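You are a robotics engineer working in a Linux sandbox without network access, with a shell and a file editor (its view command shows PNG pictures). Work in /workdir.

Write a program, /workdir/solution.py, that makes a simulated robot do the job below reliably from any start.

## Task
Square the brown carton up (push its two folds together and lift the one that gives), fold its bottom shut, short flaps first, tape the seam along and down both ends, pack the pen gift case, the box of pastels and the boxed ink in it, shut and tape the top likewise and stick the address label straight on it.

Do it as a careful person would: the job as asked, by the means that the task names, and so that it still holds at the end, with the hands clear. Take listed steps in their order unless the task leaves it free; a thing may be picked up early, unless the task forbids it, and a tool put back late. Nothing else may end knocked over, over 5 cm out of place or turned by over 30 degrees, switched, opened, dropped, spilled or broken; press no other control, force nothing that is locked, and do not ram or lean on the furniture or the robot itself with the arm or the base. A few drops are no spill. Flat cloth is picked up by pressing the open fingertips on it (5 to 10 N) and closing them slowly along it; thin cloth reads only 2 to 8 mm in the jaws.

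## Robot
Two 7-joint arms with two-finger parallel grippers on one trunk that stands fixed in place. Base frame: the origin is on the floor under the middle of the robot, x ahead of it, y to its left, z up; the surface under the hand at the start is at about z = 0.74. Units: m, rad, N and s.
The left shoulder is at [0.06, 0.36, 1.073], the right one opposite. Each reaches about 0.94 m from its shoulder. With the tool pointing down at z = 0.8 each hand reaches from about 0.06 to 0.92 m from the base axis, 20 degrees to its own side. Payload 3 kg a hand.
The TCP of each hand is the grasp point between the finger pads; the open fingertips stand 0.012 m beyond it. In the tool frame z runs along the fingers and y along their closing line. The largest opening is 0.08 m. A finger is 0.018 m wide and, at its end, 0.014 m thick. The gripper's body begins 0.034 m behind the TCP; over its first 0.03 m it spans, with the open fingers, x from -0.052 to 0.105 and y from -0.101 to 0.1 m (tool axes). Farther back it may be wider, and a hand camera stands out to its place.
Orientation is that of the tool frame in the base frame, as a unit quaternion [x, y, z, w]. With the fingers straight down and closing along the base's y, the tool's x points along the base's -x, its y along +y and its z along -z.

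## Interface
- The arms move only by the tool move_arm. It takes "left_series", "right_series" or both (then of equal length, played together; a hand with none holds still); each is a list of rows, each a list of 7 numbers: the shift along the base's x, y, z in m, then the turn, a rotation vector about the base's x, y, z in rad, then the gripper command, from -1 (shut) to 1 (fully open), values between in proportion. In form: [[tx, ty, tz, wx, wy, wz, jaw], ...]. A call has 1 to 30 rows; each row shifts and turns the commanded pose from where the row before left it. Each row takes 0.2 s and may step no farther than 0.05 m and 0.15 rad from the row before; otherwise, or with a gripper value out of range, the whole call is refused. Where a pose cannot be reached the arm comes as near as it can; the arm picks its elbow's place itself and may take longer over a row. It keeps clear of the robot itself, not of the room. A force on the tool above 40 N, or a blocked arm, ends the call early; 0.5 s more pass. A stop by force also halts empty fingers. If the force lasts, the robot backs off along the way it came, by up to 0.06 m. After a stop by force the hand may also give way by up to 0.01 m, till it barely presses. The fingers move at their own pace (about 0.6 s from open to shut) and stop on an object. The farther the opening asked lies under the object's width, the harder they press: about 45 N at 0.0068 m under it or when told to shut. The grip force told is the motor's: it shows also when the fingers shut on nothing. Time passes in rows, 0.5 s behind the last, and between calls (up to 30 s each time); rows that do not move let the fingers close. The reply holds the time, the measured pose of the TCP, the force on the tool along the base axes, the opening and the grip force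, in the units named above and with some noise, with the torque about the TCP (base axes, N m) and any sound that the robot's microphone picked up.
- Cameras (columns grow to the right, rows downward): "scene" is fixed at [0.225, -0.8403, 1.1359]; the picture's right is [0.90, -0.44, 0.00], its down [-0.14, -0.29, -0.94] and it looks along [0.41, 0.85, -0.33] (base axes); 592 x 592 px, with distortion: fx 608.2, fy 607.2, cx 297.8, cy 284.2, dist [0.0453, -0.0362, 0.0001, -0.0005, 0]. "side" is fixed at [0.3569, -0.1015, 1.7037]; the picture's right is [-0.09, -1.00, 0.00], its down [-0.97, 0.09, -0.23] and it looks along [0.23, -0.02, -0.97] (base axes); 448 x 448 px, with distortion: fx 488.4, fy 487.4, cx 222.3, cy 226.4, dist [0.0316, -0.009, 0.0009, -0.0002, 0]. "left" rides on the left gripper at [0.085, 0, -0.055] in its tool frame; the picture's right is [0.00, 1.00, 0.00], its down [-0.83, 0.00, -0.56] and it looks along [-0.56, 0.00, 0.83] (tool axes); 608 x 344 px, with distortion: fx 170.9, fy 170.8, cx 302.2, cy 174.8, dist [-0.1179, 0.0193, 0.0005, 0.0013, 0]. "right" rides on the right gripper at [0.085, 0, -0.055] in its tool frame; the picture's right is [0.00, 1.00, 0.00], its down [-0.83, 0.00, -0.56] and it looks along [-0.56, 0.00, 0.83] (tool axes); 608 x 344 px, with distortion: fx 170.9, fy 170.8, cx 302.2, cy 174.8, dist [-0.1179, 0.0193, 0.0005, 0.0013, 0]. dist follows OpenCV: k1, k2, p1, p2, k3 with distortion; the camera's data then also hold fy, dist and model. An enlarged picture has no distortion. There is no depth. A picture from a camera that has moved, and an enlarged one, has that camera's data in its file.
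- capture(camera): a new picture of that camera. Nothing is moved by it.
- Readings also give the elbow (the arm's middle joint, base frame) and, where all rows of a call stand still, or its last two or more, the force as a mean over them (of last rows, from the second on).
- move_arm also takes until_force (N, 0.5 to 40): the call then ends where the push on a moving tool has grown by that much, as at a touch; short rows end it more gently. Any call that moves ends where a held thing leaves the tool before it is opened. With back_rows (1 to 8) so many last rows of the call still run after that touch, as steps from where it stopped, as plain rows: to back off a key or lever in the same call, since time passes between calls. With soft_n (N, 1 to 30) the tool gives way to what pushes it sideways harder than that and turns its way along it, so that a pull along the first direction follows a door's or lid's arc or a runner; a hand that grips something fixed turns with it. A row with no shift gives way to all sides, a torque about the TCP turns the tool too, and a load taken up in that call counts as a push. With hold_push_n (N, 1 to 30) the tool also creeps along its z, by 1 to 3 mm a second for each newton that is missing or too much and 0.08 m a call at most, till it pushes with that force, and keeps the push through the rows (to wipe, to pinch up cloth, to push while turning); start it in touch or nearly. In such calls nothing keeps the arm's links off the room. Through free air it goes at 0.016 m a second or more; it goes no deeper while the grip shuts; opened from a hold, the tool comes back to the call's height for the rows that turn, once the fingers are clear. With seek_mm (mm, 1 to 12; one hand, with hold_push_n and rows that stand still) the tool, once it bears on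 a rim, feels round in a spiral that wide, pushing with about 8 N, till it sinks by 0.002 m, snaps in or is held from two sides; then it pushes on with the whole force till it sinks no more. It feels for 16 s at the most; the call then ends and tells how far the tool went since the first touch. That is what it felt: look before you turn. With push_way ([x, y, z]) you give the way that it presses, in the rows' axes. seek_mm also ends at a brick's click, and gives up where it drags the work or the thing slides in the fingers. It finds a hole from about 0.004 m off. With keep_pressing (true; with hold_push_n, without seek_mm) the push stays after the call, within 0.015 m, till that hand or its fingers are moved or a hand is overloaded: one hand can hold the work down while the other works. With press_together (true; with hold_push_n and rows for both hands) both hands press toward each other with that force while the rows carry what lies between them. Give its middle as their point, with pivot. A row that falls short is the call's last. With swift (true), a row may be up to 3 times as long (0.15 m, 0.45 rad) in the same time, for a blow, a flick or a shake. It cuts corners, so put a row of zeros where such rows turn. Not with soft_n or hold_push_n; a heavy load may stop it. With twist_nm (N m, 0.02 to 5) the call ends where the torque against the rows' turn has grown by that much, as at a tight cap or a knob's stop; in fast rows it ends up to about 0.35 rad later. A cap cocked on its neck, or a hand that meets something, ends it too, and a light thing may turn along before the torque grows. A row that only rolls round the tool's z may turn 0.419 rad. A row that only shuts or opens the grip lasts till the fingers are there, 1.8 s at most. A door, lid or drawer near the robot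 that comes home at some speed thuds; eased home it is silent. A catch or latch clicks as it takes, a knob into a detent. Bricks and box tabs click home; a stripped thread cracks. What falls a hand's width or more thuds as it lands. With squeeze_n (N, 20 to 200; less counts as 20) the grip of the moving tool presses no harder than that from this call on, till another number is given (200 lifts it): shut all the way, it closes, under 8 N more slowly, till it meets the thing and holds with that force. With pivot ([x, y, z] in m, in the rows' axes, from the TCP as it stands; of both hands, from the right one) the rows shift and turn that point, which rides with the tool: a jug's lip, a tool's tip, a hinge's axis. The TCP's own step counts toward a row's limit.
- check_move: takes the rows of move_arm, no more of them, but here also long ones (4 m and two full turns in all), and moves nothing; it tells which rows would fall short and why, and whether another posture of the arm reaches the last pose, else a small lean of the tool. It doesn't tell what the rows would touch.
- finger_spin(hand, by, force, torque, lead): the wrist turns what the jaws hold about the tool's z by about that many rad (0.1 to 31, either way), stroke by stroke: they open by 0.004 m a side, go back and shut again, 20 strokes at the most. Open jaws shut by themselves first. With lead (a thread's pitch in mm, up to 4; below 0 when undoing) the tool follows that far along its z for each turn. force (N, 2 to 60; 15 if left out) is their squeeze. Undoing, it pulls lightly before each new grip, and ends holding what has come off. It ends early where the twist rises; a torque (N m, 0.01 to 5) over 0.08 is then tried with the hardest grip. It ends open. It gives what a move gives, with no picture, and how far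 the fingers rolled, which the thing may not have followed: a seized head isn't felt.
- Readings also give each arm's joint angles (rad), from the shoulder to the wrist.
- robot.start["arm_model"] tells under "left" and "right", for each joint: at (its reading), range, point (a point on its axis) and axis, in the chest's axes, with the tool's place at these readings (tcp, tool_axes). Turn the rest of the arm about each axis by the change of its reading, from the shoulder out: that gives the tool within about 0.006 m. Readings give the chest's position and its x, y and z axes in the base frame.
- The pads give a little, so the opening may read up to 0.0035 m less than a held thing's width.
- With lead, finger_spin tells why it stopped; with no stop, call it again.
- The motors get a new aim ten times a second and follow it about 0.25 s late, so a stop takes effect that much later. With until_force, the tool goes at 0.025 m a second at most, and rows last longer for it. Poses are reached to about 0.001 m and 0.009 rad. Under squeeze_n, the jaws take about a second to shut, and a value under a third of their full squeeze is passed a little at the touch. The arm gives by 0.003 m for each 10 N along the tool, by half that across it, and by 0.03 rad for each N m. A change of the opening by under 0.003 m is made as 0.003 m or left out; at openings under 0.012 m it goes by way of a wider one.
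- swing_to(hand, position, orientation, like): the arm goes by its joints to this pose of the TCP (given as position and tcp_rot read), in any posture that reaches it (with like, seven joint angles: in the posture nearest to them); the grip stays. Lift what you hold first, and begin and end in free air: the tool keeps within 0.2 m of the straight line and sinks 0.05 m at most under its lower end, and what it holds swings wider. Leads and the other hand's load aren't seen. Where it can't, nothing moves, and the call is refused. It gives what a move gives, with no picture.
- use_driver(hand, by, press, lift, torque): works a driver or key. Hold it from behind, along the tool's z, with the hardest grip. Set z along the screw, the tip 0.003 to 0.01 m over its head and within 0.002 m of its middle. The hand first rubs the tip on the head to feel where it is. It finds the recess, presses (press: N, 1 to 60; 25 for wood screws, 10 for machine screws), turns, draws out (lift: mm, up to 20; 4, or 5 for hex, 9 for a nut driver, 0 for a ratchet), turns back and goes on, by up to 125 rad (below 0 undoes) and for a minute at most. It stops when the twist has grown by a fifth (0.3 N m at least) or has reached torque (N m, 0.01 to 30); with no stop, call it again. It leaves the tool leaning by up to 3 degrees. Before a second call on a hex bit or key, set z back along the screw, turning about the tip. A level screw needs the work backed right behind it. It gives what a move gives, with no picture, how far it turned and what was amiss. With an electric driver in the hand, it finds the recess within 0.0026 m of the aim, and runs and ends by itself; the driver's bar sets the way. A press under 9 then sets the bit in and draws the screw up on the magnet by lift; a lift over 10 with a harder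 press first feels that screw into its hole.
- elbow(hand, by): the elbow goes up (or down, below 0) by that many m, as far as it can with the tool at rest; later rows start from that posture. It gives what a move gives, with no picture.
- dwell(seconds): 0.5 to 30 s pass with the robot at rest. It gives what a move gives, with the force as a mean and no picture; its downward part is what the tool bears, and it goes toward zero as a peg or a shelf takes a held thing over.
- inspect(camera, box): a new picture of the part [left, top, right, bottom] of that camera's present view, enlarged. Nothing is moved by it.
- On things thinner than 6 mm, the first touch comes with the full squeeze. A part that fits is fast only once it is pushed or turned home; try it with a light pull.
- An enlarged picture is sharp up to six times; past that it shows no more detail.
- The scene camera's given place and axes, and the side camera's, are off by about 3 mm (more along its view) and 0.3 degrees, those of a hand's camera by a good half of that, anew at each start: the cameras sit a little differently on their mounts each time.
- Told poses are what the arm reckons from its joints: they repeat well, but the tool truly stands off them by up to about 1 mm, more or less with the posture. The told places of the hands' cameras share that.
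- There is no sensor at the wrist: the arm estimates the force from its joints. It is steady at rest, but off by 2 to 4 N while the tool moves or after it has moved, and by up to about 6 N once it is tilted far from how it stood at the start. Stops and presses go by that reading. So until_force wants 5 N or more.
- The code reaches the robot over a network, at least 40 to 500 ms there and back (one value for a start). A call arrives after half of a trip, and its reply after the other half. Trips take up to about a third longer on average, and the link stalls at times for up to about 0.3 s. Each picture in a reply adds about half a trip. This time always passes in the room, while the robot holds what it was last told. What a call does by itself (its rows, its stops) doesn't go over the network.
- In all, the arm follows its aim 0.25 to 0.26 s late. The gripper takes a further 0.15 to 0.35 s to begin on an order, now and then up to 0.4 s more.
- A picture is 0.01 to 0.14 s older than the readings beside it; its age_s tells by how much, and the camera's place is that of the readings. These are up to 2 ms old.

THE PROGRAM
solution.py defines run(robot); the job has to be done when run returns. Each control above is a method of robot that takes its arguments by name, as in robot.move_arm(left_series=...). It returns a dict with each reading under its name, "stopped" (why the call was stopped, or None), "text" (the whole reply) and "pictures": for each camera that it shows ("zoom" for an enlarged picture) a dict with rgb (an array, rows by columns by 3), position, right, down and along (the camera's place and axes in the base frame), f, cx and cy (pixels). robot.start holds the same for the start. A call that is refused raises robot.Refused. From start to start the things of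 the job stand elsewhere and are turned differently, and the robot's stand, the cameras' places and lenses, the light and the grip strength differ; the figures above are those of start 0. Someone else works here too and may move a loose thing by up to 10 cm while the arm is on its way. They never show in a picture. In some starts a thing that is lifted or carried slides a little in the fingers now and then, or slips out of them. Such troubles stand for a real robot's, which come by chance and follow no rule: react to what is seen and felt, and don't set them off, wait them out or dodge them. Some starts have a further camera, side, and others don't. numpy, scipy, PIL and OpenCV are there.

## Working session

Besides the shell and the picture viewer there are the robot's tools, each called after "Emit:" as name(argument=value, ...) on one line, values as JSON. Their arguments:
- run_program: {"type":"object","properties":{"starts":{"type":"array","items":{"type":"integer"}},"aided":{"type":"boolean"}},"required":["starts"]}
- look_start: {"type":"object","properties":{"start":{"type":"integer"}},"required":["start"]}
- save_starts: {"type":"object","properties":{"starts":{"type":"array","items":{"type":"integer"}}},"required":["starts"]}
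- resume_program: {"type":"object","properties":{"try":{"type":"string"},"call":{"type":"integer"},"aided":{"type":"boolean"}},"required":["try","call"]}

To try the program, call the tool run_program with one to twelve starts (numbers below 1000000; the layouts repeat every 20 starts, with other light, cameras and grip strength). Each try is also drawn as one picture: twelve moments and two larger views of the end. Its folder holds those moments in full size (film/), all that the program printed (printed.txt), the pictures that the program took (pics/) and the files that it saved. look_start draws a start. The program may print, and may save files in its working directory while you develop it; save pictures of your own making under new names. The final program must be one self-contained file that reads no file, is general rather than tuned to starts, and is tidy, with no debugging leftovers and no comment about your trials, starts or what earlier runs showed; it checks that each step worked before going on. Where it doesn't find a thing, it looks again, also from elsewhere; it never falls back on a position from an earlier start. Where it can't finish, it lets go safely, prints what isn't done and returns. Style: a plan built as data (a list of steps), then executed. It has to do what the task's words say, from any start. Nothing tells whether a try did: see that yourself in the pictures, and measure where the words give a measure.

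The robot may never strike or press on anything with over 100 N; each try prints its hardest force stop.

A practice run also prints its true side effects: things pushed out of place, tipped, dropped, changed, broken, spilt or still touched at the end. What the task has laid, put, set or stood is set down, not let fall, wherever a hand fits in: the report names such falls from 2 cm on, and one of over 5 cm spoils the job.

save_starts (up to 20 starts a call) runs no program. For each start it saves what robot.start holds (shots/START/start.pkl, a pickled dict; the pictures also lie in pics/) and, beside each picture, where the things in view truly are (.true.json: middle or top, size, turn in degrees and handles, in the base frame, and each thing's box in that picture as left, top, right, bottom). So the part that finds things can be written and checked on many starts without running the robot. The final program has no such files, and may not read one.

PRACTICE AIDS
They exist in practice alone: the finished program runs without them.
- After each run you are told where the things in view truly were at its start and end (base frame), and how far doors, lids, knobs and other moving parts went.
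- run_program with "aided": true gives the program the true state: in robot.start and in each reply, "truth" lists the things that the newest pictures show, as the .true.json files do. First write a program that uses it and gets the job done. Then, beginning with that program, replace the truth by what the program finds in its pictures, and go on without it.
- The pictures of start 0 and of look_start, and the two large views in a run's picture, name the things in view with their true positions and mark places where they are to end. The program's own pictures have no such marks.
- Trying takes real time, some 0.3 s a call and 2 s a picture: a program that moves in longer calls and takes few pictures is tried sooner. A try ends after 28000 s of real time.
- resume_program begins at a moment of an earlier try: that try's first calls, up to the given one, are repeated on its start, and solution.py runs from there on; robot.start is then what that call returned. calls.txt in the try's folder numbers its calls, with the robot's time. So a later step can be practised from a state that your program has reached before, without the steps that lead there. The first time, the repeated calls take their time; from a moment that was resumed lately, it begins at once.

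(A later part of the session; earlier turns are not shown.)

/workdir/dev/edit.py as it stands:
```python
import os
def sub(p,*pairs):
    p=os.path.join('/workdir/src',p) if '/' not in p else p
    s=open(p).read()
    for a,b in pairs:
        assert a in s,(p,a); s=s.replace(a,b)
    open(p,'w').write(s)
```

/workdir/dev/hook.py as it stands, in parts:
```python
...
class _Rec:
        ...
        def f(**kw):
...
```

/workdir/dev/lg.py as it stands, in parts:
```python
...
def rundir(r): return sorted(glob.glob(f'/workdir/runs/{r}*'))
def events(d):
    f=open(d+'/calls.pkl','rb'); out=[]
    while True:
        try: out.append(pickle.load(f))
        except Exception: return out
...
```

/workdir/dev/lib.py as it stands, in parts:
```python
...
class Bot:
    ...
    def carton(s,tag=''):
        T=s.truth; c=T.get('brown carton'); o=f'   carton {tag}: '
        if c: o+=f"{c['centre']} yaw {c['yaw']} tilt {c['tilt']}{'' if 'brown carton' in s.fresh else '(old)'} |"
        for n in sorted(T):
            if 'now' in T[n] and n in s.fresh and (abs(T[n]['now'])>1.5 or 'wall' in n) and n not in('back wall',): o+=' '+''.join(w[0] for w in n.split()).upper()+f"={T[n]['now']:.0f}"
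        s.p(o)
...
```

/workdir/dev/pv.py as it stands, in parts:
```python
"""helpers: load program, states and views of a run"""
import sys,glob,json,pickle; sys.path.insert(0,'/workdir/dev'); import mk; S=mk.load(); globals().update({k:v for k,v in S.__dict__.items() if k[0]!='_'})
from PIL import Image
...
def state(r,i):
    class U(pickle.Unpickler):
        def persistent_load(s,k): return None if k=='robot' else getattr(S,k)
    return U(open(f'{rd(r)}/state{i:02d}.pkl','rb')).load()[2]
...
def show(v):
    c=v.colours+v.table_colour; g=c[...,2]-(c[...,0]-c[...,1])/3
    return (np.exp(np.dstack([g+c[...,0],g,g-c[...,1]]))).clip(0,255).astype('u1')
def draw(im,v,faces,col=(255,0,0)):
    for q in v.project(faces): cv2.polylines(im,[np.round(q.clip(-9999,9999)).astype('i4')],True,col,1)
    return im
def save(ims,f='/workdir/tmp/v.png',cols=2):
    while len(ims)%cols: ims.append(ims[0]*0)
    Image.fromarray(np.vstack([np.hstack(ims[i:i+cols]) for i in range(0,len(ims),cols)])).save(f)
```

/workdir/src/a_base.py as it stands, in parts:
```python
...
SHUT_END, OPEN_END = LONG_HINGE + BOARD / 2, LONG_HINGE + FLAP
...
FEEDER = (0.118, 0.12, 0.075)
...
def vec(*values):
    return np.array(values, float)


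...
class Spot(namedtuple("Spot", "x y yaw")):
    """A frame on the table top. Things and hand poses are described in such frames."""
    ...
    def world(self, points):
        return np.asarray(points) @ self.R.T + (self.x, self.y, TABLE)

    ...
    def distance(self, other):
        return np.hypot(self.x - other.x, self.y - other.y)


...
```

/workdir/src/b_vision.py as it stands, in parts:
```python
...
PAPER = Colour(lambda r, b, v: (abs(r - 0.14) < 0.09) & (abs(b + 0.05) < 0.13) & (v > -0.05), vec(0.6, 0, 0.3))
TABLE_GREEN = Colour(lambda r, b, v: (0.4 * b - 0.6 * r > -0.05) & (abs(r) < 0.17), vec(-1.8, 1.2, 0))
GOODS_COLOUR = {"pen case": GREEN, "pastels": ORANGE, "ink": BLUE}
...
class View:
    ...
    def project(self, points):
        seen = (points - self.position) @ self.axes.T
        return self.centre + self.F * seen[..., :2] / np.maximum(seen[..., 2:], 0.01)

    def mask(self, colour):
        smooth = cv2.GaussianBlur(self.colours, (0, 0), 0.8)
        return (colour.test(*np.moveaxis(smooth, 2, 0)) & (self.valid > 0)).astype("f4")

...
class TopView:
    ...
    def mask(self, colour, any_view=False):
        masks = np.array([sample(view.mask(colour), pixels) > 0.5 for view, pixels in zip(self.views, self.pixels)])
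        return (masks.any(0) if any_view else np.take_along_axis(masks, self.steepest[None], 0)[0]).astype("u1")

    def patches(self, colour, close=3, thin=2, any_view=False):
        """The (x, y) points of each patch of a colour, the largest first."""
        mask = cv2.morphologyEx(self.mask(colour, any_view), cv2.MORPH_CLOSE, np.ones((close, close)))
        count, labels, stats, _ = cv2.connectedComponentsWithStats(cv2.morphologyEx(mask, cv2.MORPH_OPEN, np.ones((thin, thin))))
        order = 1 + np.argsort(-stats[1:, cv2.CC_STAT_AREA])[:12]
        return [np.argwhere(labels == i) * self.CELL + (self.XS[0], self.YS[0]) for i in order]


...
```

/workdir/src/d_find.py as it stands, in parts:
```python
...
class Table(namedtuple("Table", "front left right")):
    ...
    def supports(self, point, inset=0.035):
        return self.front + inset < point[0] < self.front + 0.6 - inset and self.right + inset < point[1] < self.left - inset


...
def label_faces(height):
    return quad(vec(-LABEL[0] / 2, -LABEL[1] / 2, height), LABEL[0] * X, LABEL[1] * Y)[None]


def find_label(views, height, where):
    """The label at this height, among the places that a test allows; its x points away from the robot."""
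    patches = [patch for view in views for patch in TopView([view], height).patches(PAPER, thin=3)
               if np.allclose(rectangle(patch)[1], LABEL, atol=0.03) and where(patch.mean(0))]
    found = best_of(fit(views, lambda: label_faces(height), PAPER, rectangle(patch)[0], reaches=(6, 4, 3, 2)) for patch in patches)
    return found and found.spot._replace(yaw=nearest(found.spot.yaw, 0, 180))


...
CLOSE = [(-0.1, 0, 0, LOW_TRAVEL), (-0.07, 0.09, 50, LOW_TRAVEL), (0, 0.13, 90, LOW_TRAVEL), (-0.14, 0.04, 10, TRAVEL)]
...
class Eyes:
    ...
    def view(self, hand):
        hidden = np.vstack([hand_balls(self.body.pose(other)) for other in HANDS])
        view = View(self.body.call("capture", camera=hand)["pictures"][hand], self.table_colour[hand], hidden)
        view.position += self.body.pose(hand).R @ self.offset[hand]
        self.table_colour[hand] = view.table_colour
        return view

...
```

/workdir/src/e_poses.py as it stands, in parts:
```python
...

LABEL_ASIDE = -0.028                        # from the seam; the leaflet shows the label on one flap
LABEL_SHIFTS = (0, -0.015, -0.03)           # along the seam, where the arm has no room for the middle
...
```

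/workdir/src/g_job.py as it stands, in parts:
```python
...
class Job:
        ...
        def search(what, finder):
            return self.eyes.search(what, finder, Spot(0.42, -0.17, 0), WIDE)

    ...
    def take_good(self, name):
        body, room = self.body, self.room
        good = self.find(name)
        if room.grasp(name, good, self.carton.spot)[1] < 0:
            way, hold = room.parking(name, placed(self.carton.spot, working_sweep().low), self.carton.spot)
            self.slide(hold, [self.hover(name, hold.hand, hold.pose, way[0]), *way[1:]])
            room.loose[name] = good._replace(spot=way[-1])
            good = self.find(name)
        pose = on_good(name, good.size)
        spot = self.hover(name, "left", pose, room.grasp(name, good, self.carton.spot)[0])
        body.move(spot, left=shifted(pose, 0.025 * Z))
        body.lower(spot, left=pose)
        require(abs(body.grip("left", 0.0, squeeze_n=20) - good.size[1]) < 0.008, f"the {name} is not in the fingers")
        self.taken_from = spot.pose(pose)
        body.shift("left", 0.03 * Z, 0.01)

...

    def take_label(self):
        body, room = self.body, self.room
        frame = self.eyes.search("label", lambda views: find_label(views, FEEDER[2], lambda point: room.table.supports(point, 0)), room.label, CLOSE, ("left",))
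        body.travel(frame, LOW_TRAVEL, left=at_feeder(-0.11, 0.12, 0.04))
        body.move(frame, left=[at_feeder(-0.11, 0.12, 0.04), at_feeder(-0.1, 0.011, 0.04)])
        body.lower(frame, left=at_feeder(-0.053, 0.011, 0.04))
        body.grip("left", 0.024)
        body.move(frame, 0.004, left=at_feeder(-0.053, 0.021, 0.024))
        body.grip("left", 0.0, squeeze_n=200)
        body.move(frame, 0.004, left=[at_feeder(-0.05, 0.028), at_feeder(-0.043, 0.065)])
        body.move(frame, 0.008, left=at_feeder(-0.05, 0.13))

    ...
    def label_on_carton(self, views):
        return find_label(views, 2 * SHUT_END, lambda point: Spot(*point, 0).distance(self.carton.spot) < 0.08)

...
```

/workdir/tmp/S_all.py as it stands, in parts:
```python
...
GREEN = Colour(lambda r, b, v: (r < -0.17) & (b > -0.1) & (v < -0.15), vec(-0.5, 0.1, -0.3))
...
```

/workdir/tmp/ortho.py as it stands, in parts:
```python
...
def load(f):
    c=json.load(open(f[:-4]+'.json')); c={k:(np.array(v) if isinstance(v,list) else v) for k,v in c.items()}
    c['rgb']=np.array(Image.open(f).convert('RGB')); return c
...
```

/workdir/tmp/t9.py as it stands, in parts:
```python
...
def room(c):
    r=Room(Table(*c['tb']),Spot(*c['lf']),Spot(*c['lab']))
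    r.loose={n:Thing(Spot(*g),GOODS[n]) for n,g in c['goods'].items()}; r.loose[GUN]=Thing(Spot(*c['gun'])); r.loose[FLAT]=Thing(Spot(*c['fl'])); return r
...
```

```bash
cd /workdir && cat > tmp/e1.py <<'EOF'
import sys; sys.path.insert(0,'/workdir/dev')
from edit import sub
sub('b_vision.py',('TABLE_GREEN = ','PAPER_ON_CARD = PAPER._replace(contrast=vec(-0.4, -0.4, 0.3))\nTABLE_GREEN = '))
sub('d_find.py',('def find_label(views, height, where):','def find_label(views, height, where, colour=PAPER):'),
('patches(PAPER, thin=3)','patches(colour, thin=3)'),('label_faces(height), PAPER,','label_faces(height), colour,'))
sub('g_job.py',('.distance(self.carton.spot) < 0.08)','.distance(self.carton.spot) < 0.08, PAPER_ON_CARD)'),
('''        body, room = self.body, self.room
        frame = self.eyes.search("label", lambda views: find_label(views, FEEDER[2], lambda point: room.table.supports(point, 0)), room.label, CLOSE, ("left",))
''','''        body, frame = self.body, self.eyes.search("label", self.label_on_feeder, self.room.label, CLOSE, ("left",))
'''),
('''    def take_label(self):''','''    def label_on_feeder(self, views):
        return find_label(views, FEEDER[2], lambda point: Spot(*point, 0).distance(self.room.label) < 0.13)

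    def take_label(self):'''))
EOF
python tmp/e1.py; cat > tmp/e2.py <<'EOF'
import sys; sys.path.insert(0,'/workdir/dev')
from pv import *
j=state(112,22); ims=[]
for ns in((527,528),(530,531),(534,535)):
    vs=[view(112,n,j) for n in ns]; f=j.label_on_carton(vs); print(f)
    for v in vs:
        im=show(v); m=im.copy(); m[v.mask(PAPER_ON_CARD)>0]=(0,0,255)
        if f: draw(im,v,f.world(label_faces(2*SHUT_END)))
        u=v.project(j.carton.spot.world([0,0,.1])).astype(int)
        ims+= [cv2.resize(a[u[1]-70:u[1]+70,u[0]-100:u[0]+100],None,fx=1.5,fy=1.5) for a in(im,m)]
save(ims,cols=4)
EOF
python tmp/e2.py
```

```text
Spot(x=np.float64(0.4737212293865722), y=np.float64(-0.23137394073373466), yaw=np.float64(35.157240291897644))
Spot(x=np.float64(0.4750170866312214), y=np.float64(-0.23105169505538545), yaw=np.float64(35.50517798348566))
Spot(x=np.float64(0.47490301364687837), y=np.float64(-0.23054109569814155), yaw=np.float64(34.96603900610863))
```

View /workdir/tmp/v.png

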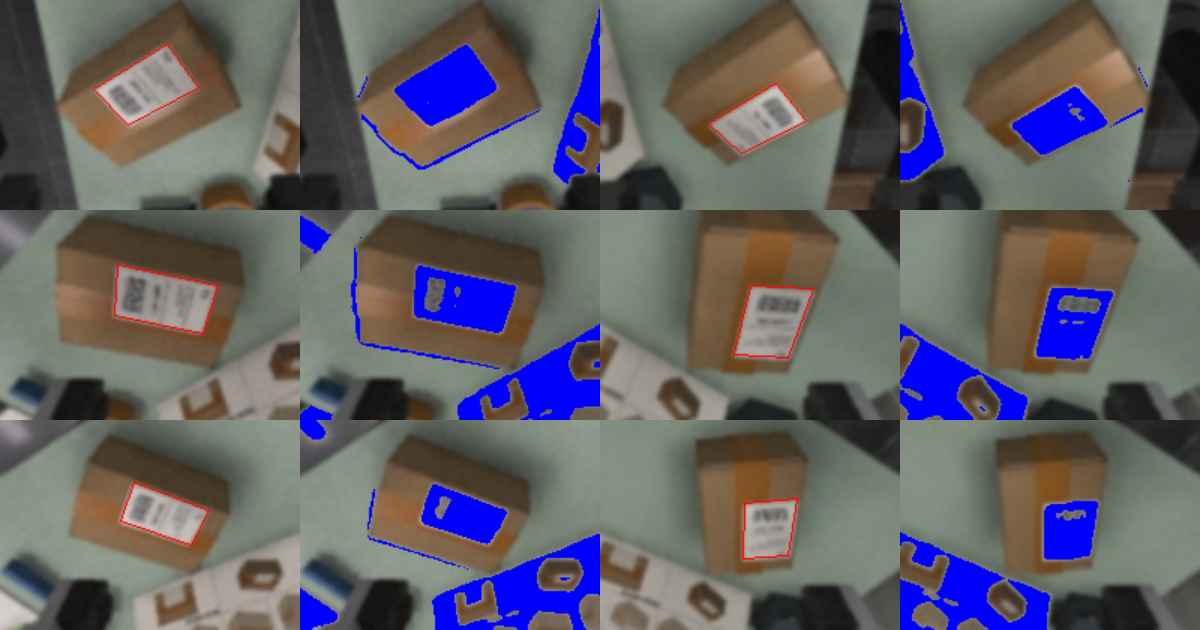

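```bash
cd /workdir && sed -i 's/LABEL_ASIDE = -0.028 /LABEL_ASIDE = -0.022 /' src/e_poses.py && dev/go snap=2
```

```text
(no output)
```

Emit:
run_program(starts=[0,1,2,9], aided=true)

```text
start 0: the program ran to its end; ended at 1062 s after 517 calls; force stops 0; side effects: none; picture: runs/113_start0/film.png
truly, at the start (base frame, m): brown carton middle [0.562, -0.177, 0.742], turned -53.0 degrees; pen gift case middle [0.47, 0.077, 0.753], turned -85.0 degrees; brown carton inside top [0.528, -0.203, 0.813], turned -53.0 degrees; box of pastels middle [0.593, 0.123, 0.752], turned 54.0 degrees; boxed ink middle [0.618, 0.002, 0.766], turned -173.0 degrees; address label middle [0.707, 0.024, 0.815], turned -85.0 degrees; brown carton left bottom flap middle [0.477, -0.197, 0.748], turned to 0.0 degrees (shut 90.0, open 0.0); brown carton front bottom flap middle [0.494, -0.228, 0.742], turned to 0.0 degrees (shut 90.0, open 0.0); brown carton back bottom flap middle [0.578, -0.34, 0.751], turned to 0.0 degrees (shut 90.0, open 0.0); brown carton left wall middle [0.541, -0.149, 0.748], turned to 2.0 degrees (shut 90.0, open 0.0); label feeder middle [0.732, 0.026, 0.777], turned -85.0 degrees; brown carton right bottom flap middle [0.602, -0.366, 0.744], turned to -0.0 degrees (shut 90.0, open 0.0); brown carton back wall middle [0.645, -0.29, 0.751], turned to 178.0 degrees (shut 90.0, open 0.0); brown carton right wall middle [0.666, -0.318, 0.744], turned to 2.0 degrees (shut 90.0, open 0.0); brown carton left top flap middle [0.605, -0.102, 0.748], turned to 0.0 degrees (shut 90.0, open 0.0); brown carton front top flap middle [0.629, -0.127, 0.742], turned to 0.0 degrees (shut 90.0, open 0.0)
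truly, at the end (base frame, m): brown carton middle [0.486, -0.174, 0.79], turned 35.0 degrees; pen gift case middle [0.535, -0.266, 0.76], turned 46.0 degrees; brown carton inside top [0.527, -0.233, 0.748], turned 35.0 degrees; box of pastels middle [0.494, -0.232, 0.758], turned 47.0 degrees; boxed ink middle [0.52, -0.219, 0.798], turned -146.0 degrees; address label middle [0.518, -0.213, 0.84], turned -56.0 degrees; brown carton left top flap middle [0.469, -0.273, 0.834], turned to 90.0 degrees (shut 90.0, open 0.0); brown carton left wall middle [0.44, -0.293, 0.79], turned to 89.3 degrees (shut 90.0, open 0.0); brown carton back top flap middle [0.549, -0.262, 0.838], turned to 90.3 degrees (shut 90.0, open 0.0); brown carton back wall middle [0.57, -0.291, 0.79], turned to 90.7 degrees (shut 90.0, open 0.0); blue tape gun middle [0.69, -0.564, 0.769], turned 3.0 degrees; brown carton front top flap middle [0.507, -0.203, 0.838], turned to 90.3 degrees (shut 90.0, open 0.0); brown carton left bottom flap middle [0.469, -0.273, 0.745], turned to 89.7 degrees (shut 90.0, open 0.0)
truly, parts that move: brown carton left bottom flap turns from 90 (shut) to 0 (open) degrees: 0 at the start, 0 to 158.4 on the way, 89.7 at the end; brown carton front bottom flap turns from 90 (shut) to 0 (open) degrees: 0 at the start, 0 to 90.3 on the way, 90 at the end; brown carton back bottom flap turns from 90 (shut) to 0 (open) degrees: 0 at the start, 0 to 90.3 on the way, 90 at the end; brown carton left wall turns from 90 (shut) to 0 (open) degrees: 2 at the start, 2 to 135 on the way, 89.3 at the end; brown carton right bottom flap turns from 90 (shut) to 0 (open) degrees: -0 at the start, -0 to 161.1 on the way, 89.7 at the end; brown carton back wall turns from 90 (shut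) to 0 (open) degrees: 178 at the start, 45 to 178 on the way, 90.7 at the end; brown carton right wall turns from 90 (shut) to 0 (open) degrees: 2 at the start, 2 to 135 on the way, 89.3 at the end; brown carton left top flap turns from 90 (shut) to 0 (open) degrees: 0 at the start, -2.6 to 145.1 on the way, 90 at the end
square the carton up: the flat carton does not come to its place
square the carton up: the flat carton does not come to its place
see that the bottom stays shut: the tape does not hold the flaps
Done.

start 1: the program ran to its end; ended at 862 s after 383 calls; force stops 1, the hardest at 40 N; side effects: none; picture: runs/113_start1/film.png
truly, at the start (base frame, m): brown carton middle [0.506, -0.248, 0.742], turned -97.0 degrees; pen gift case middle [0.371, 0.056, 0.753], turned 68.0 degrees; brown carton inside top [0.464, -0.243, 0.813], turned -97.0 degrees; box of pastels middle [0.488, -0.074, 0.752], turned 26.0 degrees; boxed ink middle [0.612, -0.114, 0.766], turned 92.0 degrees; address label middle [0.552, 0.049, 0.815], turned -82.0 degrees; label feeder middle [0.577, 0.053, 0.777], turned -82.0 degrees; brown carton back bottom flap middle [0.405, -0.376, 0.751], turned to 0.0 degrees (shut 90.0, open 0.0); brown carton back wall middle [0.489, -0.387, 0.751], turned to 178.0 degrees (shut 90.0, open 0.0); brown carton back top flap middle [0.572, -0.397, 0.751], turned to 0.0 degrees (shut 90.0, open 0.0); brown carton front bottom flap middle [0.423, -0.237, 0.742], turned to 0.0 degrees (shut 90.0, open 0.0); brown carton left bottom flap middle [0.431, -0.203, 0.748], turned to 0.0 degrees (shut 90.0, open 0.0); brown carton left wall middle [0.51, -0.213, 0.748], turned to 2.0 degrees (shut 90.0, open 0.0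); brown carton front top flap middle [0.589, -0.258, 0.742], turned to 0.0 degrees (shut 90.0, open 0.0); brown carton left top flap middle [0.589, -0.223, 0.748], turned to 0.0 degrees (shut 90.0, open 0.0); blue tape gun middle [0.542, -0.615, 0.769], turned 4.0 degrees
truly, at the end (base frame, m): brown carton middle [0.416, -0.209, 0.79], turned 41.0 degrees; pen gift case middle [0.372, 0.055, 0.753], turned 66.0 degrees; brown carton inside top [0.463, -0.263, 0.748], turned 41.0 degrees; box of pastels middle [0.399, -0.057, 0.752], turned 49.0 degrees; boxed ink middle [0.612, -0.114, 0.766], turned 92.0 degrees; address label middle [0.55, 0.051, 0.815], turned -84.0 degrees; brown carton left top flap middle [0.382, -0.333, 0.87], turned to 0.3 degrees (shut 90.0, open 0.0); brown carton back top flap middle [0.533, -0.344, 0.846], turned to -77.9 degrees (shut 90.0, open 0.0); brown carton left wall middle [0.382, -0.334, 0.79], turned to 90.0 degrees (shut 90.0, open 0.0); brown carton back wall middle [0.51, -0.318, 0.79], turned to 90.0 degrees (shut 90.0, open 0.0); label feeder middle [0.576, 0.054, 0.777], turned -84.0 degrees; brown carton left bottom flap middle [0.409, -0.31, 0.746], turned to 90.0 degrees (shut 90.0, open 0.0); blue tape gun middle [0.678, -0.633, 0.769], turned 4.0 degrees; brown carton back bottom flap middle [0.486, -0.291, 0.742], turned to 90.3 degrees (shut 90.0, open 0.0); brown carton right top flap middle [0.543, -0.194, 0.87], turned to 0.7 degrees (shut 90.0, open 0.0); brown carton front top flap middle [0.393, -0.183, 0.844], turned to -79.9 degrees (shut 90.0, open 0.0)
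truly, parts that move: brown carton back bottom flap turns from 90 (shut) to 0 (open) degrees: 0 at the start, 0 to 90.4 on the way, 90.3 at the end; brown carton back wall turns from 90 (shut) to 0 (open) degrees: 178 at the start, 45 to 178 on the way, 90 at the end; brown carton back top flap turns from 90 (shut) to 0 (open) degrees: 0 at the start, -134.6 to 2.4 on the way, -77.9 at the end; brown carton front bottom flap turns from 90 (shut) to 0 (open) degrees: 0 at the start, -0.1 to 90.4 on the way, 90.3 at the end; brown carton left bottom flap turns from 90 (shut) to 0 (open) degrees: 0 at the start, 0 to 158.3 on the way, 90 at the end; brown carton left wall turns from 90 (shut) to 0 (open) degrees: 2 at the start, 2 to 135 on the way, 90 at the end; brown carton front top flap turns from 90 (shut) to 0 (open) degrees: 0 at the start, -138 to 1.1 on the way, -79.9 at the end; brown carton left top flap turns from 90 (shut) to 0 (open) degrees: 0 at the start, 0 to 0.3 on the way, 0.3 at the end
square the carton up: stopped in row 24 (left hand): the force on the tool passed its limit at 40 N (the reading
pack the pen case: the pen case is not in the fingers
pack the pen case: the pen case is not in the fingers
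pack the pen case: the pen case is not in the fingers
pack the pen case: the pen case is not in the fingers
Not done: pack the pen case

start 2: the program ran to its end; ended at 378 s after 199 calls; force stops 0; side effects: none; picture: runs/113_start2/film.png
truly, at the start (base frame, m): brown carton middle [0.498, -0.164, 0.742], turned -10.0 degrees; pen gift case middle [0.446, 0.208, 0.753], turned -87.0 degrees; brown carton inside top [0.491, -0.206, 0.813], turned -10.0 degrees; box of pastels middle [0.551, 0.182, 0.752], turned -108.0 degrees; boxed ink middle [0.595, 0.031, 0.766], turned 36.0 degrees; address label middle [0.723, 0.154, 0.815], turned -76.0 degrees; brown carton front bottom flap middle [0.484, -0.247, 0.742], turned to 0.0 degrees (shut 90.0, open 0.0); brown carton left bottom flap middle [0.45, -0.237, 0.748], turned to 0.0 degrees (shut 90.0, open 0.0); brown carton back bottom flap middle [0.621, -0.272, 0.751], turned to 0.0 degrees (shut 90.0, open 0.0); brown carton left wall middle [0.464, -0.158, 0.748], turned to 2.0 degrees (shut 90.0, open 0.0); brown carton back wall middle [0.636, -0.189, 0.751], turned to 178.0 degrees (shut 90.0, open 0.0); brown carton right bottom flap middle [0.657, -0.274, 0.744], turned to -0.0 degrees (shut 90.0, open 0.0); blue tape gun middle [0.59, -0.398, 0.769], turned -3.0 degrees; brown carton left top flap middle [0.478, -0.079, 0.748], turned to 0.0 degrees (shut 90.0, open 0.0); brown carton front top flap middle [0.513, -0.082, 0.742], turned to 0.0 degrees (shut 90.0, open 0.0); brown carton back top flap middle [0.651, -0.107, 0.751], turned to 0.0 degrees (shut 90.0, open 0.0)
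truly, at the end (base frame, m): brown carton middle [0.474, -0.054, 0.742], turned -84.0 degrees; pen gift case middle [0.446, 0.208, 0.753], turned -87.0 degrees; brown carton inside top [0.432, -0.058, 0.813], turned -84.0 degrees; box of pastels middle [0.552, 0.218, 0.752], turned -108.0 degrees; boxed ink middle [0.652, 0.048, 0.766], turned 44.0 degrees; address label middle [0.723, 0.154, 0.815], turned -76.0 degrees; blue tape gun middle [0.653, -0.497, 0.769], turned -3.0 degrees; brown carton left wall middle [0.471, -0.019, 0.748], turned to 2.0 degrees (shut 90.0, open 0.0); brown carton left bottom flap middle [0.391, -0.027, 0.748], turned to 0.0 degrees (shut 90.0, open 0.0); brown carton left top flap middle [0.55, -0.011, 0.748], turned to 0.0 degrees (shut 90.0, open 0.0)
truly, parts that move: brown carton front bottom flap turns from 90 (shut) to 0 (open) degrees: 0 at the start, 0 to 0 on the way, 0 at the end; brown carton left bottom flap turns from 90 (shut) to 0 (open) degrees: 0 at the start, 0 to 0 on the way, 0 at the end; brown carton back bottom flap turns from 90 (shut) to 0 (open) degrees: 0 at the start, 0 to 0 on the way, 0 at the end; brown carton left wall turns from 90 (shut) to 0 (open) degrees: 2 at the start, 2 to 2 on the way, 2 at the end; brown carton back wall turns from 90 (shut) to 0 (open) degrees: 178 at the start, 178 to 178 on the way, 178 at the end; brown carton right bottom flap turns from 90 (shut) to 0 (open) degrees: -0 at the start, -0 to -0 on the way, -0 at the end; brown carton left top flap turns from 90 (shut) to 0 (open) degrees: 0 at the start, 0 to 0 on the way, 0 at the end; brown carton front top flap turns from 90 (shut) to 0 (open) degrees: 0 at the start, 0 to 0 on the way, 0 at the end
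square the carton up: the flat carton does not come to its place
square the carton up: the flat carton does not come to its place
square the carton up: the flat carton does not come to its place
square the carton up: the flat carton does not come to its place
Not done: square the carton up

start 9: the program ran to its end; ended at 1032 s after 459 calls; force stops 0; side effects: none; picture: runs/113_start9/film.png
truly, at the start (base frame, m): brown carton middle [0.54, -0.17, 0.742], turned -90.0 degrees; pen gift case middle [0.45, 0.075, 0.753], turned -93.0 degrees; brown carton inside top [0.498, -0.17, 0.813], turned -90.0 degrees; box of pastels middle [0.563, 0.166, 0.752], turned -178.0 degrees; boxed ink middle [0.54, 0.01, 0.766], turned -84.0 degrees; address label middle [0.66, 0.1, 0.815], turned -90.0 degrees; brown carton back wall middle [0.54, -0.31, 0.751], turned to 178.0 degrees (shut 90.0, open 0.0); brown carton back bottom flap middle [0.456, -0.31, 0.751], turned to 0.0 degrees (shut 90.0, open 0.0); brown carton right wall middle [0.54, -0.345, 0.744], turned to 2.0 degrees (shut 90.0, open 0.0); brown carton right bottom flap middle [0.46, -0.345, 0.744], turned to -0.0 degrees (shut 90.0, open 0.0); brown carton back top flap middle [0.624, -0.31, 0.751], turned to 0.0 degrees (shut 90.0, open 0.0); brown carton front bottom flap middle [0.456, -0.17, 0.742], turned to 0.0 degrees (shut 90.0, open 0.0); brown carton left wall middle [0.54, -0.135, 0.748], turned to 2.0 degrees (shut 90.0, open 0.0); brown carton right top flap middle [0.62, -0.345, 0.744], turned to -0.0 degrees (shut 90.0, open 0.0); brown carton left bottom flap middle [0.46, -0.135, 0.748], turned to 0.0 degrees (shut 90.0, open 0.0); brown carton front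 top flap middle [0.624, -0.17, 0.742], turned to 0.0 degrees (shut 90.0, open 0.0)
truly, at the end (base frame, m): brown carton middle [0.438, -0.197, 0.79], turned 37.0 degrees; pen gift case middle [0.489, -0.289, 0.76], turned 50.0 degrees; brown carton inside top [0.481, -0.254, 0.748], turned 37.0 degrees; box of pastels middle [0.448, -0.255, 0.758], turned -130.0 degrees; boxed ink middle [0.473, -0.242, 0.798], turned -53.0 degrees; address label middle [0.471, -0.236, 0.84], turned -53.0 degrees; blue tape gun middle [0.575, -0.562, 0.769], turned 10.0 degrees; brown carton left top flap middle [0.425, -0.297, 0.834], turned to 90.0 degrees (shut 90.0, open 0.0); brown carton left wall middle [0.397, -0.319, 0.79], turned to 89.2 degrees (shut 90.0, open 0.0); brown carton back top flap middle [0.505, -0.282, 0.838], turned to 90.3 degrees (shut 90.0, open 0.0); brown carton back wall middle [0.526, -0.31, 0.79], turned to 90.8 degrees (shut 90.0, open 0.0); brown carton front top flap middle [0.46, -0.225, 0.838], turned to 90.3 degrees (shut 90.0, open 0.0); brown carton left bottom flap middle [0.425, -0.297, 0.745], turned to 89.7 degrees (shut 90.0, open 0.0); label feeder middle [0.686, 0.1, 0.777], turned -90.0 degrees; brown carton right top flap middle [0.539, -0.211, 0.834], turned to 90.0 degrees (shut 90.0, open 0.0); brown carton back bottom flap middle [0.505, -0.282, 0.742], turned to 90.0 degrees (shut 90.0, open 0.0)
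truly, parts that move: brown carton back wall turns from 90 (shut) to 0 (open) degrees: 178 at the start, 45 to 178 on the way, 90.8 at the end; brown carton back bottom flap turns from 90 (shut) to 0 (open) degrees: 0 at the start, 0 to 90.4 on the way, 90 at the end; brown carton right wall turns from 90 (shut) to 0 (open) degrees: 2 at the start, 2 to 135 on the way, 89.2 at the end; brown carton right bottom flap turns from 90 (shut) to 0 (open) degrees: -0 at the start, -0 to 163 on the way, 89.8 at the end; brown carton back top flap turns from 90 (shut) to 0 (open) degrees: 0 at the start, -134.8 to 90.3 on the way, 90.3 at the end; brown carton front bottom flap turns from 90 (shut) to 0 (open) degrees: 0 at the start, 0 to 90.4 on the way, 90 at the end; brown carton left wall turns from 90 (shut) to 0 (open) degrees: 2 at the start, 2 to 135 on the way, 89.2 at the end; brown carton right top flap turns from 90 (shut) to 0 (open) degrees: -0 at the start, -0 to 143.6 on the way, 90 at the end
pack the pen case: the pen case is not in the fingers
Done.
```

```bash
cd /workdir; python dev/lg.py 113_start2 48 85 -t | cut -c1-170; python dev/lg.py 113_start0 -e | cut -c1-150 | head -40
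```

```text
== /workdir/runs/113_start2
48 [84] slide:1242<make_room |L 655,50,793 F-1,-4,0  C498,-164,742 y-10 t0
49 [85] slide:1243<make_room |L 655,50,852 F-1,-1,1
50 [87] rise:540<travel |L 654,50,1000 F0,-2,-2
51 [91] travel:558<find |L 554,50,1000 F1,-3,-2 |R 420,-560,1080 F0,0,0
   52 find ink ((.649,.049,208.3),(.048,.048,.052))
## 52 [91] step (2, 'square the carton up')
53 [93] rise:540<travel |L 554,50,1110 F1,0,0 |R 420,-560,1110 F-1,0,0
54 [98] travel:558<find |L 570,-19,1110 F0,-1,-2 |R 569,-340,1110 F-1,0,1
   56 find flat carton ((.569,-.177,349.3),None)
57 [102] travel:558<travel_alone |L 420,251,1080 F1,-2,1 |R 569,-175,1080 F0,0,2
58 [105] slide:1231<place_flat |R 570,-175,805 F0,0,2
59 [107] slide:1236<place_flat |R 570,-176,768 F-1,0,1
60 [108] slide:1237<place_flat |R 570,-176,765 F0,-1,1 STOP row 3 (right hand): F changed by as much as   C499,-164,742 y-10 t0
61 [109] slide:1238<place_flat |R 570,-176,764 F0,-2,5
62 [116] slide:1240<place_flat |R 490,-128,764 F2,-3,9  C441,-111,742 y-27 t0
63 [117] slide:1240<place_flat |R 485,-125,765 F2,-1,8  C436,-108,742 y-29 t0
64 [118] slide:1243<place_flat |R 483,-125,822 F0,1,0
65 [120] rise:540<travel |L 420,250,1110 F1,-2,0 |R 483,-124,1110 F0,0,1
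66 [124] travel:558<find |L 483,37,1110 F0,0,0 |R 483,-283,1110 F0,0,0
   68 find flat carton ((.497,-.142,330.4),None)
69 [128] travel:558<travel_alone |L 420,251,1080 F0,-2,-2 |R 498,-142,1079 F0,1,3
70 [130] slide:1231<place_flat |R 497,-142,804 F-1,0,1
71 [132] slide:1236<place_flat |R 498,-142,768 F-1,1,2
72 [134] slide:1237<place_flat |R 498,-142,764 F0,-1,1 STOP row 3 (right hand): F changed by as much as 
73 [135] slide:1238<place_flat |R 498,-142,764 F-1,-2,6
74 [141] slide:1240<place_flat |R 487,-125,764 F0,-1,10  C432,-91,742 y-39 t0
75 [143] slide:1240<place_flat |R 485,-123,765 F-1,-1,9  C430,-89,742 y-40 t0
76 [144] slide:1243<place_flat |R 484,-123,822 F0,2,1
77 [147] rise:540<travel |L 420,250,1110 F2,-1,1 |R 484,-123,1110 F0,0,1
78 [152] travel:558<find |L 484,38,1110 F2,-1,0 |R 483,-282,1110 F1,0,2
   80 find flat carton ((.485,-.135,319.3),None)
81 [156] travel:558<travel_alone |L 420,249,1080 F2,-1,0 |R 486,-135,1080 F-1,0,1
82 [158] slide:1231<place_flat |R 485,-135,805 F0,-1,2
83 [160] slide:1236<place_flat |R 486,-135,768 F-1,1,1
84 [162] slide:1237<place_flat |R 485,-135,764 F-1,1,2 STOP row 3 (right hand): F changed by as much as 
85 [163] slide:1238<place_flat |R 486,-135,764 F-3,0,6  C431,-89,742 y-40 t0
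== /workdir/runs/113_start0
## 0 [0] step (0, 'look over the table')
## 10 [11] step (1, 'make room')
   10 working_spot  (.528,-.232,215)
   10 squaring_spot  (.528,-.077,-90)
   10 clearing  [('pastels', '(.592,.122,56.0)', '(.572,.142,56.0)', 'left', False)]
   12 find pastels ((.594,.122,53.9),(.092,.052,.024))
   15 hover pastels (.593,.122,54.2)
   24 find pastels ((.574,.141,55.5),(.092,.052,.024))
## 24 [35] step (2, 'square the carton up')
   28 find flat carton ((.603,-.234,306.2),None)
   39 find flat carton ((.532,-.250,299.7),None)
   50 find flat carton ((.526,-.252,291.0),None)
## 57 [102] trouble ('square the carton up', 'the flat carton does not come to its place')
   64 find flat carton ((.529,-.251,285.3),None)
   75 find flat carton ((.527,-.252,281.8),None)
   86 find flat carton ((.528,-.252,279.8),None)
## 93 [164] trouble ('square the carton up', 'the flat carton does not come to its place')
   100 find flat carton ((.528,-.253,277.1),None)
   111 find flat carton ((.529,-.251,275.9),None)
   122 find flat carton ((.528,-.251,273.3),None)
   148 observe True (.532,-.297,273.3) (91.3,(-2.8,-1.9))
## 148 [276] step (3, 'stand it bottom up')
   148 observe False (.532,-.297,273.3) (91.2,(-2.8,-1.9))
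   169 observe True (.531,-.297,273.3) (91.9,(.613,-.449))
## 169 [318] step (4, 'bring it in line')
   169 observe True (.531,-.297,273.3) (91.9,(.627,-.450))
   180 observe True (.527,-.233,215.7) (89.8,(-3.8,-1.9))
## 180 [345] step (5, "fold the bottom's short flaps")
   180 observe True (.527,-.233,215.7) (89.8,(-3.8,-1.9))
   191 observe True (.526,-.233,216.7) (89.5,(-3.0,-1.415))
## 191 [374] step (6, "fold the bottom's long flaps")
   191 observe True (.526,-.233,216.7) (89.5,(-3.0,-1.367))
   201 observe True (.526,-.234,216.7) (89.3,(43.9,46.5))
## 201 [401] step (7, 'tape the bottom')
   201 observe True (.525,-.234,216.6) (89.4,(44.0,46.5))
   203 find tape gun ((.597,-.585,3.1),None)
   206 hover tape gun (.596,-.584,3.2)
   229 feel  -108.0
   235 feel  12
```

```bash
cd /workdir && python dev/lg.py 113_start1 -e | grep -n "trouble\|clearing\|pen case" | cut -c1-200;  python dev/lg.py 113_start9 -e | grep -n "trouble\|pen case" | cut -c1-200
```

```text
6:   10 clearing  [('tape gun', '(.449,-.640,3.9)', '(.589,-.660,3.9)', 'right', True), ('pastels', '(.488,-.079,25.7)', '(.388,-.059,50.7)', 'right', False), ('pen case', '(.370,.054,69.1)', '(.370,.
13:   40 find pen case ((.366,.059,67.2),(.155,.026,.042))
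14:   43 hover pen case (.373,.055,68.1)
15:   52 find pen case ((.367,.058,65.4),(.155,.026,.042))
20:## 90 [197] trouble ('square the carton up', 'stopped in row 24 (left hand): the force on the tool passed its limit at 40 N (the readings are from after the stop); the commanded pose is now the mea
59:## 322 [743] step (14, 'pack the pen case')
61:   324 find pen case ((.367,.059,65.6),(.155,.026,.042))
62:   327 hover pen case (.372,.053,65.9)
63:## 330 [761] trouble ('pack the pen case', 'the pen case is not in the fingers')
65:   340 find pen case ((.367,.059,65.3),(.155,.026,.042))
66:   343 hover pen case (.372,.053,66.0)
67:## 346 [792] trouble ('pack the pen case', 'the pen case is not in the fingers')
69:   356 find pen case ((.367,.059,65.5),(.155,.026,.042))
70:   359 hover pen case (.372,.053,65.9)
71:## 362 [822] trouble ('pack the pen case', 'the pen case is not in the fingers')
73:   372 find pen case ((.367,.059,65.4),(.155,.026,.042))
74:   375 hover pen case (.372,.053,65.9)
75:## 378 [852] trouble ('pack the pen case', 'the pen case is not in the fingers')
49:## 252 [564] step (14, 'pack the pen case')
51:   254 find pen case ((.444,.076,86.7),(.155,.026,.042))
52:   257 hover pen case (.444,.076,86.7)
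53:## 260 [580] trouble ('pack the pen case', 'the pen case is not in the fingers')
55:   270 find pen case ((.451,.074,87.2),(.155,.042,.026))
56:   273 hover pen case (.451,.074,87.2)
```

```bash
cd /workdir && python dev/lg.py 113_start1 70 96 -t | cut -c1-190; python dev/lg.py 113_start0 -e | grep -B3 -A3 "does not hold" | cut -c1-150; python - <<'EOF'
import pickle
sc=pickle.load(open('/workdir/tmp/scenes.pkl','rb'))
print([(s,round((c['fl'][2]+180)%360-180)) for s,c in sc.items()])
EOF
grep -n "" runs/113_start1/calls.txt | sed -n '38,44p' | cut -c1-200; ls runs/113_start1/pics | grep png | head -20 | tr '\n' ' '
```

```text
== /workdir/runs/113_start1
70 [152] slide:1236<place_flat |R 447,-401,767 F0,-1,-2  C449,-330,742 y-93 t0
71 [153] slide:1237<place_flat |R 447,-401,764 F-1,-1,-2 STOP row 3 (right hand): F changed by as much as 
72 [154] slide:1238<place_flat |R 447,-401,764 F-2,-1,3
73 [157] slide:1240<place_flat |R 437,-409,764 F3,-1,5  C437,-338,742 y-91 t0
74 [158] slide:1243<place_flat |R 434,-409,821 F0,0,-1
75 [161] rise:540<travel |L 419,250,1110 F-2,-1,-3 |R 435,-410,1111 F0,0,-2
76 [166] travel:558<find |L 434,-248,1110 F-1,0,-2 |R 436,-568,1111 F-1,0,-1
   78 find flat carton ((.437,-.409,269.3),None)
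79 [169] travel:558<lift_fold |L 440,-216,1080 F-1,-3,-1 |R 435,-598,1080 F-1,-1,-2
80 [171] lift_fold:1275<square_up |L 440,-217,792 F-1,0,-1 |R 434,-598,793 F-1,-1,-1
81 [173] lift_fold:1276<square_up |L 440,-217,757 F0,1,-2 |R 435,-598,756 F-1,0,-1
82 [175] lift_fold:1277<square_up |L 440,-216,754 F0,0,-1 STOP row 5 (left hand): F changed by as much as w
83 [177] lift_fold:1279<square_up |L 443,-223,753 F-1,22,4 |R 434,-591,756 F-2,-23,-2  C435,-338,742 y-91 t0
84 [180] lift_fold:1285<square_up |L 443,-223,753 F-1,21,3 |R 435,-588,782 F0,-20,1  C436,-338,742 y-91 t0
85 [182] lift_fold:1286<square_up |L 442,-222,753 F2,8,-1 |R 434,-588,781 F0,-8,-2  C435,-338,742 y-91 t0
86 [186] lift_fold:1287<square_up |R 434,-610,787 F1,-1,-2  C434,-341,742 y-91 t0
87 [188] raise_walls:1293<square_up |R 434,-603,758 F0,-1,-2
88 [190] raise_walls:1294<square_up |R 435,-594,758 F0,0,-4 STOP row 5 (right hand): F changed by as much as   C434,-339,742 y-91 t0
89 [191] raise_walls:1298<square_up |R 435,-592,758 F0,-8,-2  C434,-336,742 y-91 t0
90 [197] raise_walls:1299<square_up |L 439,-310,754 F-2,1,-1 |R 434,-618,858 F0,-3,-2 STOP row 24 (left hand): F passed its limit at 40  C433,-428,743 y-91 t1
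## 90 [197] trouble ('square the carton up', 'stopped in row 24 (left hand): the force on the tool passed its limit at 40 N (the readings are from after the stop); the commanded pose is now 
92 [199] back_off:1590 |L 440,-301,792 F-1,1,-1 |R 434,-603,896 F-1,-2,-2  C432,-419,779 y-91 t2
93 [202] rise:540<back_off |L 440,-301,1080 F0,0,-2 |R 434,-602,1080 F1,0,-3 heard thud  C425,-394,742 y-88 t0
94 [203] rise:540<travel |L 440,-301,1111 F0,0,-2 |R 434,-602,1111 F-2,-1,-1
95 [205] travel:558<find |L 438,-248,1111 F0,-1,-1 |R 438,-569,1110 F-1,0,-2
   260 find tape gun ((.595,-.583,2.5),None)
## 260 [526] step (9, 'see that the bottom stays shut')
   264 observe False (.527,-.232,216.6) (87.5,(44.3,46.3))
## 264 [532] trouble ('see that the bottom stays shut', 'the tape does not hold the flaps')
   269 observe True (.526,-.232,216.6) (88.4,(86.3,85.3))
## 271 [536] step (10, 'tip the carton on its end')
   271 observe False (.526,-.232,216.7) (88.4,(86.3,85.2))
[(0, -53), (1, -97), (2, -10), (3, -110), (4, -80), (5, -88), (6, -105), (7, -90), (8, -45), (9, -90), (10, -95), (11, -90), (12, -88), (13, -65), (14, -118), (15, -91), (16, -90), (17, -116), (18, -69), (19, -122)]
38:38 87.9 s capture
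39:39 91.6 s move_arm
40:40 91.9 s capture
41:41 94.0 s move_arm
42:42 95.7 s move_arm
43:43 96.0 s capture
44:44 97.3 s move_arm
000_left.png 000_right.png 000_scene.png 000_side.png 003_left.png 004_right.png 007_left.png 008_right.png 011_left.png 012_right.png 015_right.png 018_right.png 031_right.png 034_right.png 038_right.png 050_right.png 052_left.png 056_left.png 067_left.png 072_left.png 
```

```bash
cd /workdir && cat > dev/tx.py <<'EOF'
import sys; sys.path.insert(0,'/workdir/dev')
import lg
for k,n,x in lg.events(lg.rundir(sys.argv[1])[0]):
    if k=='call' and str(n) in sys.argv[2:]:
        print(n,'\n'.join(l for l in x['r']['text'].splitlines() if not l.startswith(('chest','truth','time')) and 'opening' not in l and 'grasp' not in l)[:1500])
EOF
python dev/tx.py 113_start1 90; ls runs/113_start1/pics | grep scene.png | tr '\n' ' '; python dev/lg.py 113_start1 108 122 -t | cut -c1-170
```

```text
90 left_position: [0.4394, -0.3105, 0.7542]
left_tcp_rot: [0.707, 0.696, -0.088, 0.087]
left_contact_force: [-1.5, 1.1, -1.0]
left_torque: [0.1, 0.09, 0.04]
left_joint angles: [0.766, 1.101, 0.36, 1.314, -0.302, 0.578, -0.445]
left_elbow: [0.2679, 0.1188, 1.1469]
right_position: [0.4336, -0.618, 0.858]
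right_tcp_rot: [-0.69, 0.699, -0.132, -0.133]
right_contact_force: [0.0, -3.0, -1.5]
right_torque: [-0.15, -0.01, -0.07]
right_joint angles: [0.644, 0.318, -1.155, 2.662, -0.26, 0.183, -1.772]
right_elbow: [0.2099, -0.3418, 1.3628]
left joints allow a turn about the tool's z of: [3.491, -2.967]
right joints allow a turn about the tool's z of: [4.887, -2.269]
stops so far: 1, the hardest at 40 N
stopped in row 24 (left hand): the force on the tool passed its limit at 40 N (the readings are from after the stop); the commanded pose is now the measured one
000_scene.png 116_scene.png 302_scene.png 379_scene.png 395_scene.png 411_scene.png 427_scene.png == /workdir/runs/113_start1
108 [226] rise:540<travel |L 419,250,1110 F-1,-1,-1 |R 435,-409,1110 F-1,0,-2  C435,-329,742 y-90 t0
109 [232] travel:558<find |L 435,-248,1111 F0,0,-1 |R 435,-568,1111 F-1,0,-1
   111 find flat carton ((.438,-.401,271.8),None)
112 [235] travel:558<lift_fold |L 434,-209,1079 F-1,0,-1 |R 444,-590,1079 F-2,-1,-1
113 [237] lift_fold:1275<square_up |L 433,-209,792 F0,-1,0 |R 445,-590,792 F0,0,0
114 [240] lift_fold:1276<square_up |L 433,-209,757 F-1,0,-2 |R 445,-590,755 F0,-1,-2
115 [241] lift_fold:1277<square_up |L 433,-209,754 F-1,0,-2 STOP row 4 (left hand): F changed by as much as w
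116 [243] lift_fold:1279<square_up |L 436,-215,753 F-1,19,4 |R 443,-584,756 F2,-20,0  C430,-331,742 y-89 t0
117 [246] lift_fold:1285<square_up |L 436,-215,753 F-1,18,4 |R 443,-580,782 F2,-17,3
118 [248] lift_fold:1286<square_up |L 435,-215,754 F1,6,1 |R 444,-580,781 F2,-7,0  C430,-331,742 y-88 t0
119 [252] lift_fold:1287<square_up |R 445,-602,787 F0,-2,0  C429,-334,742 y-88 t0
120 [254] raise_walls:1293<square_up |R 444,-595,757 F-1,-1,-1
121 [256] raise_walls:1294<square_up |R 444,-586,758 F0,-2,-2 STOP row 6 (right hand): F changed by as much as   C429,-331,742 y-88 t0
122 [258] raise_walls:1298<square_up |L 434,-213,753 F-1,8,1 |R 444,-584,758 F0,-10,0  C429,-329,742 y-88 t0
```

```bash
cd /workdir && python dev/lg.py 113_start1 123 130 -t | cut -c1-170; python dev/tx.py 113_start1 123 | grep "left_j\|left_e"; cat > tmp/e2.py <<'EOF'
import sys; sys.path.insert(0,'/workdir/dev')
from pv import *
import lg
j=state('113_start1',2); print(j.room.fixed[1], j.room.label)
ims=[cv2.resize(np.array(Image.open('/workdir/runs/113_start1/pics/116_scene.png').convert('RGB')),(460,460))]
for n in (52,56):
    v=view('113_start1',n,j); im=show(v); m=im.copy(); m[v.mask(GREEN)>0]=(0,255,0)
    u=v.project(vec(.37,.056,.76)).astype(int)
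    ims.append(np.vstack([cv2.resize(a[u[1]-57:u[1]+58,u[0]-90:u[0]+90],None,fx=2,fy=2) for a in(im,m)]))
Image.fromarray(np.hstack(ims)).save('/workdir/tmp/v.png')
EOF
python tmp/e2.py
```

```text
== /workdir/runs/113_start1
123 [264] raise_walls:1299<square_up |L 437,-322,762 F-3,1,-1 |R 444,-586,874 F-1,-4,2  C434,-444,742 y-89 t0
124 [266] raise_walls:1299<square_up |L 437,-321,761 F-5,4,0 |R 444,-570,879 F0,-7,5
125 [267] raise_walls:1301<square_up |R 444,-573,879 F-5,-6,26
126 [269] raise_walls:1303<square_up |L 436,-303,761 F-1,-3,0 |R 444,-572,878 F-4,-4,24  C435,-444,742 y-89 t0
127 [274] raise_walls:1304<square_up |L 431,-123,960 F-2,-3,-1 |R 445,-571,878 F-3,-4,22
128 [277] raise_walls:1305<square_up |R 441,-488,869 F-1,-3,-2  C434,-444,742 y-88 t0
129 [280] raise_walls:1307<square_up |R 441,-469,853 F-3,0,3 STOP row 13 (right hand): F changed by as much as  C434,-443,742 y-88 t0
130 [286] raise_walls:1308<square_up dwell
left_joint angles: [0.723, 1.089, 0.41, 1.491, 0.087, 0.127, -0.798]
left_elbow: [0.2749, 0.1271, 1.152]
Solid(middle=array([0.57690473, 0.05153218, 0.7775    ]), R=array([[ 0.98927428, -0.14606983,  0.        ],
       [ 0.14606983,  0.98927428,  0.        ],
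       [ 0.        ,  0.        ,  1.        ]]), half=array([0.059 , 0.06  , 0.0375])) Spot(x=np.float64(0.5511835961317705), y=np.float64(0.047734366602997035), yaw=np.float64(8.39923582353191))
```

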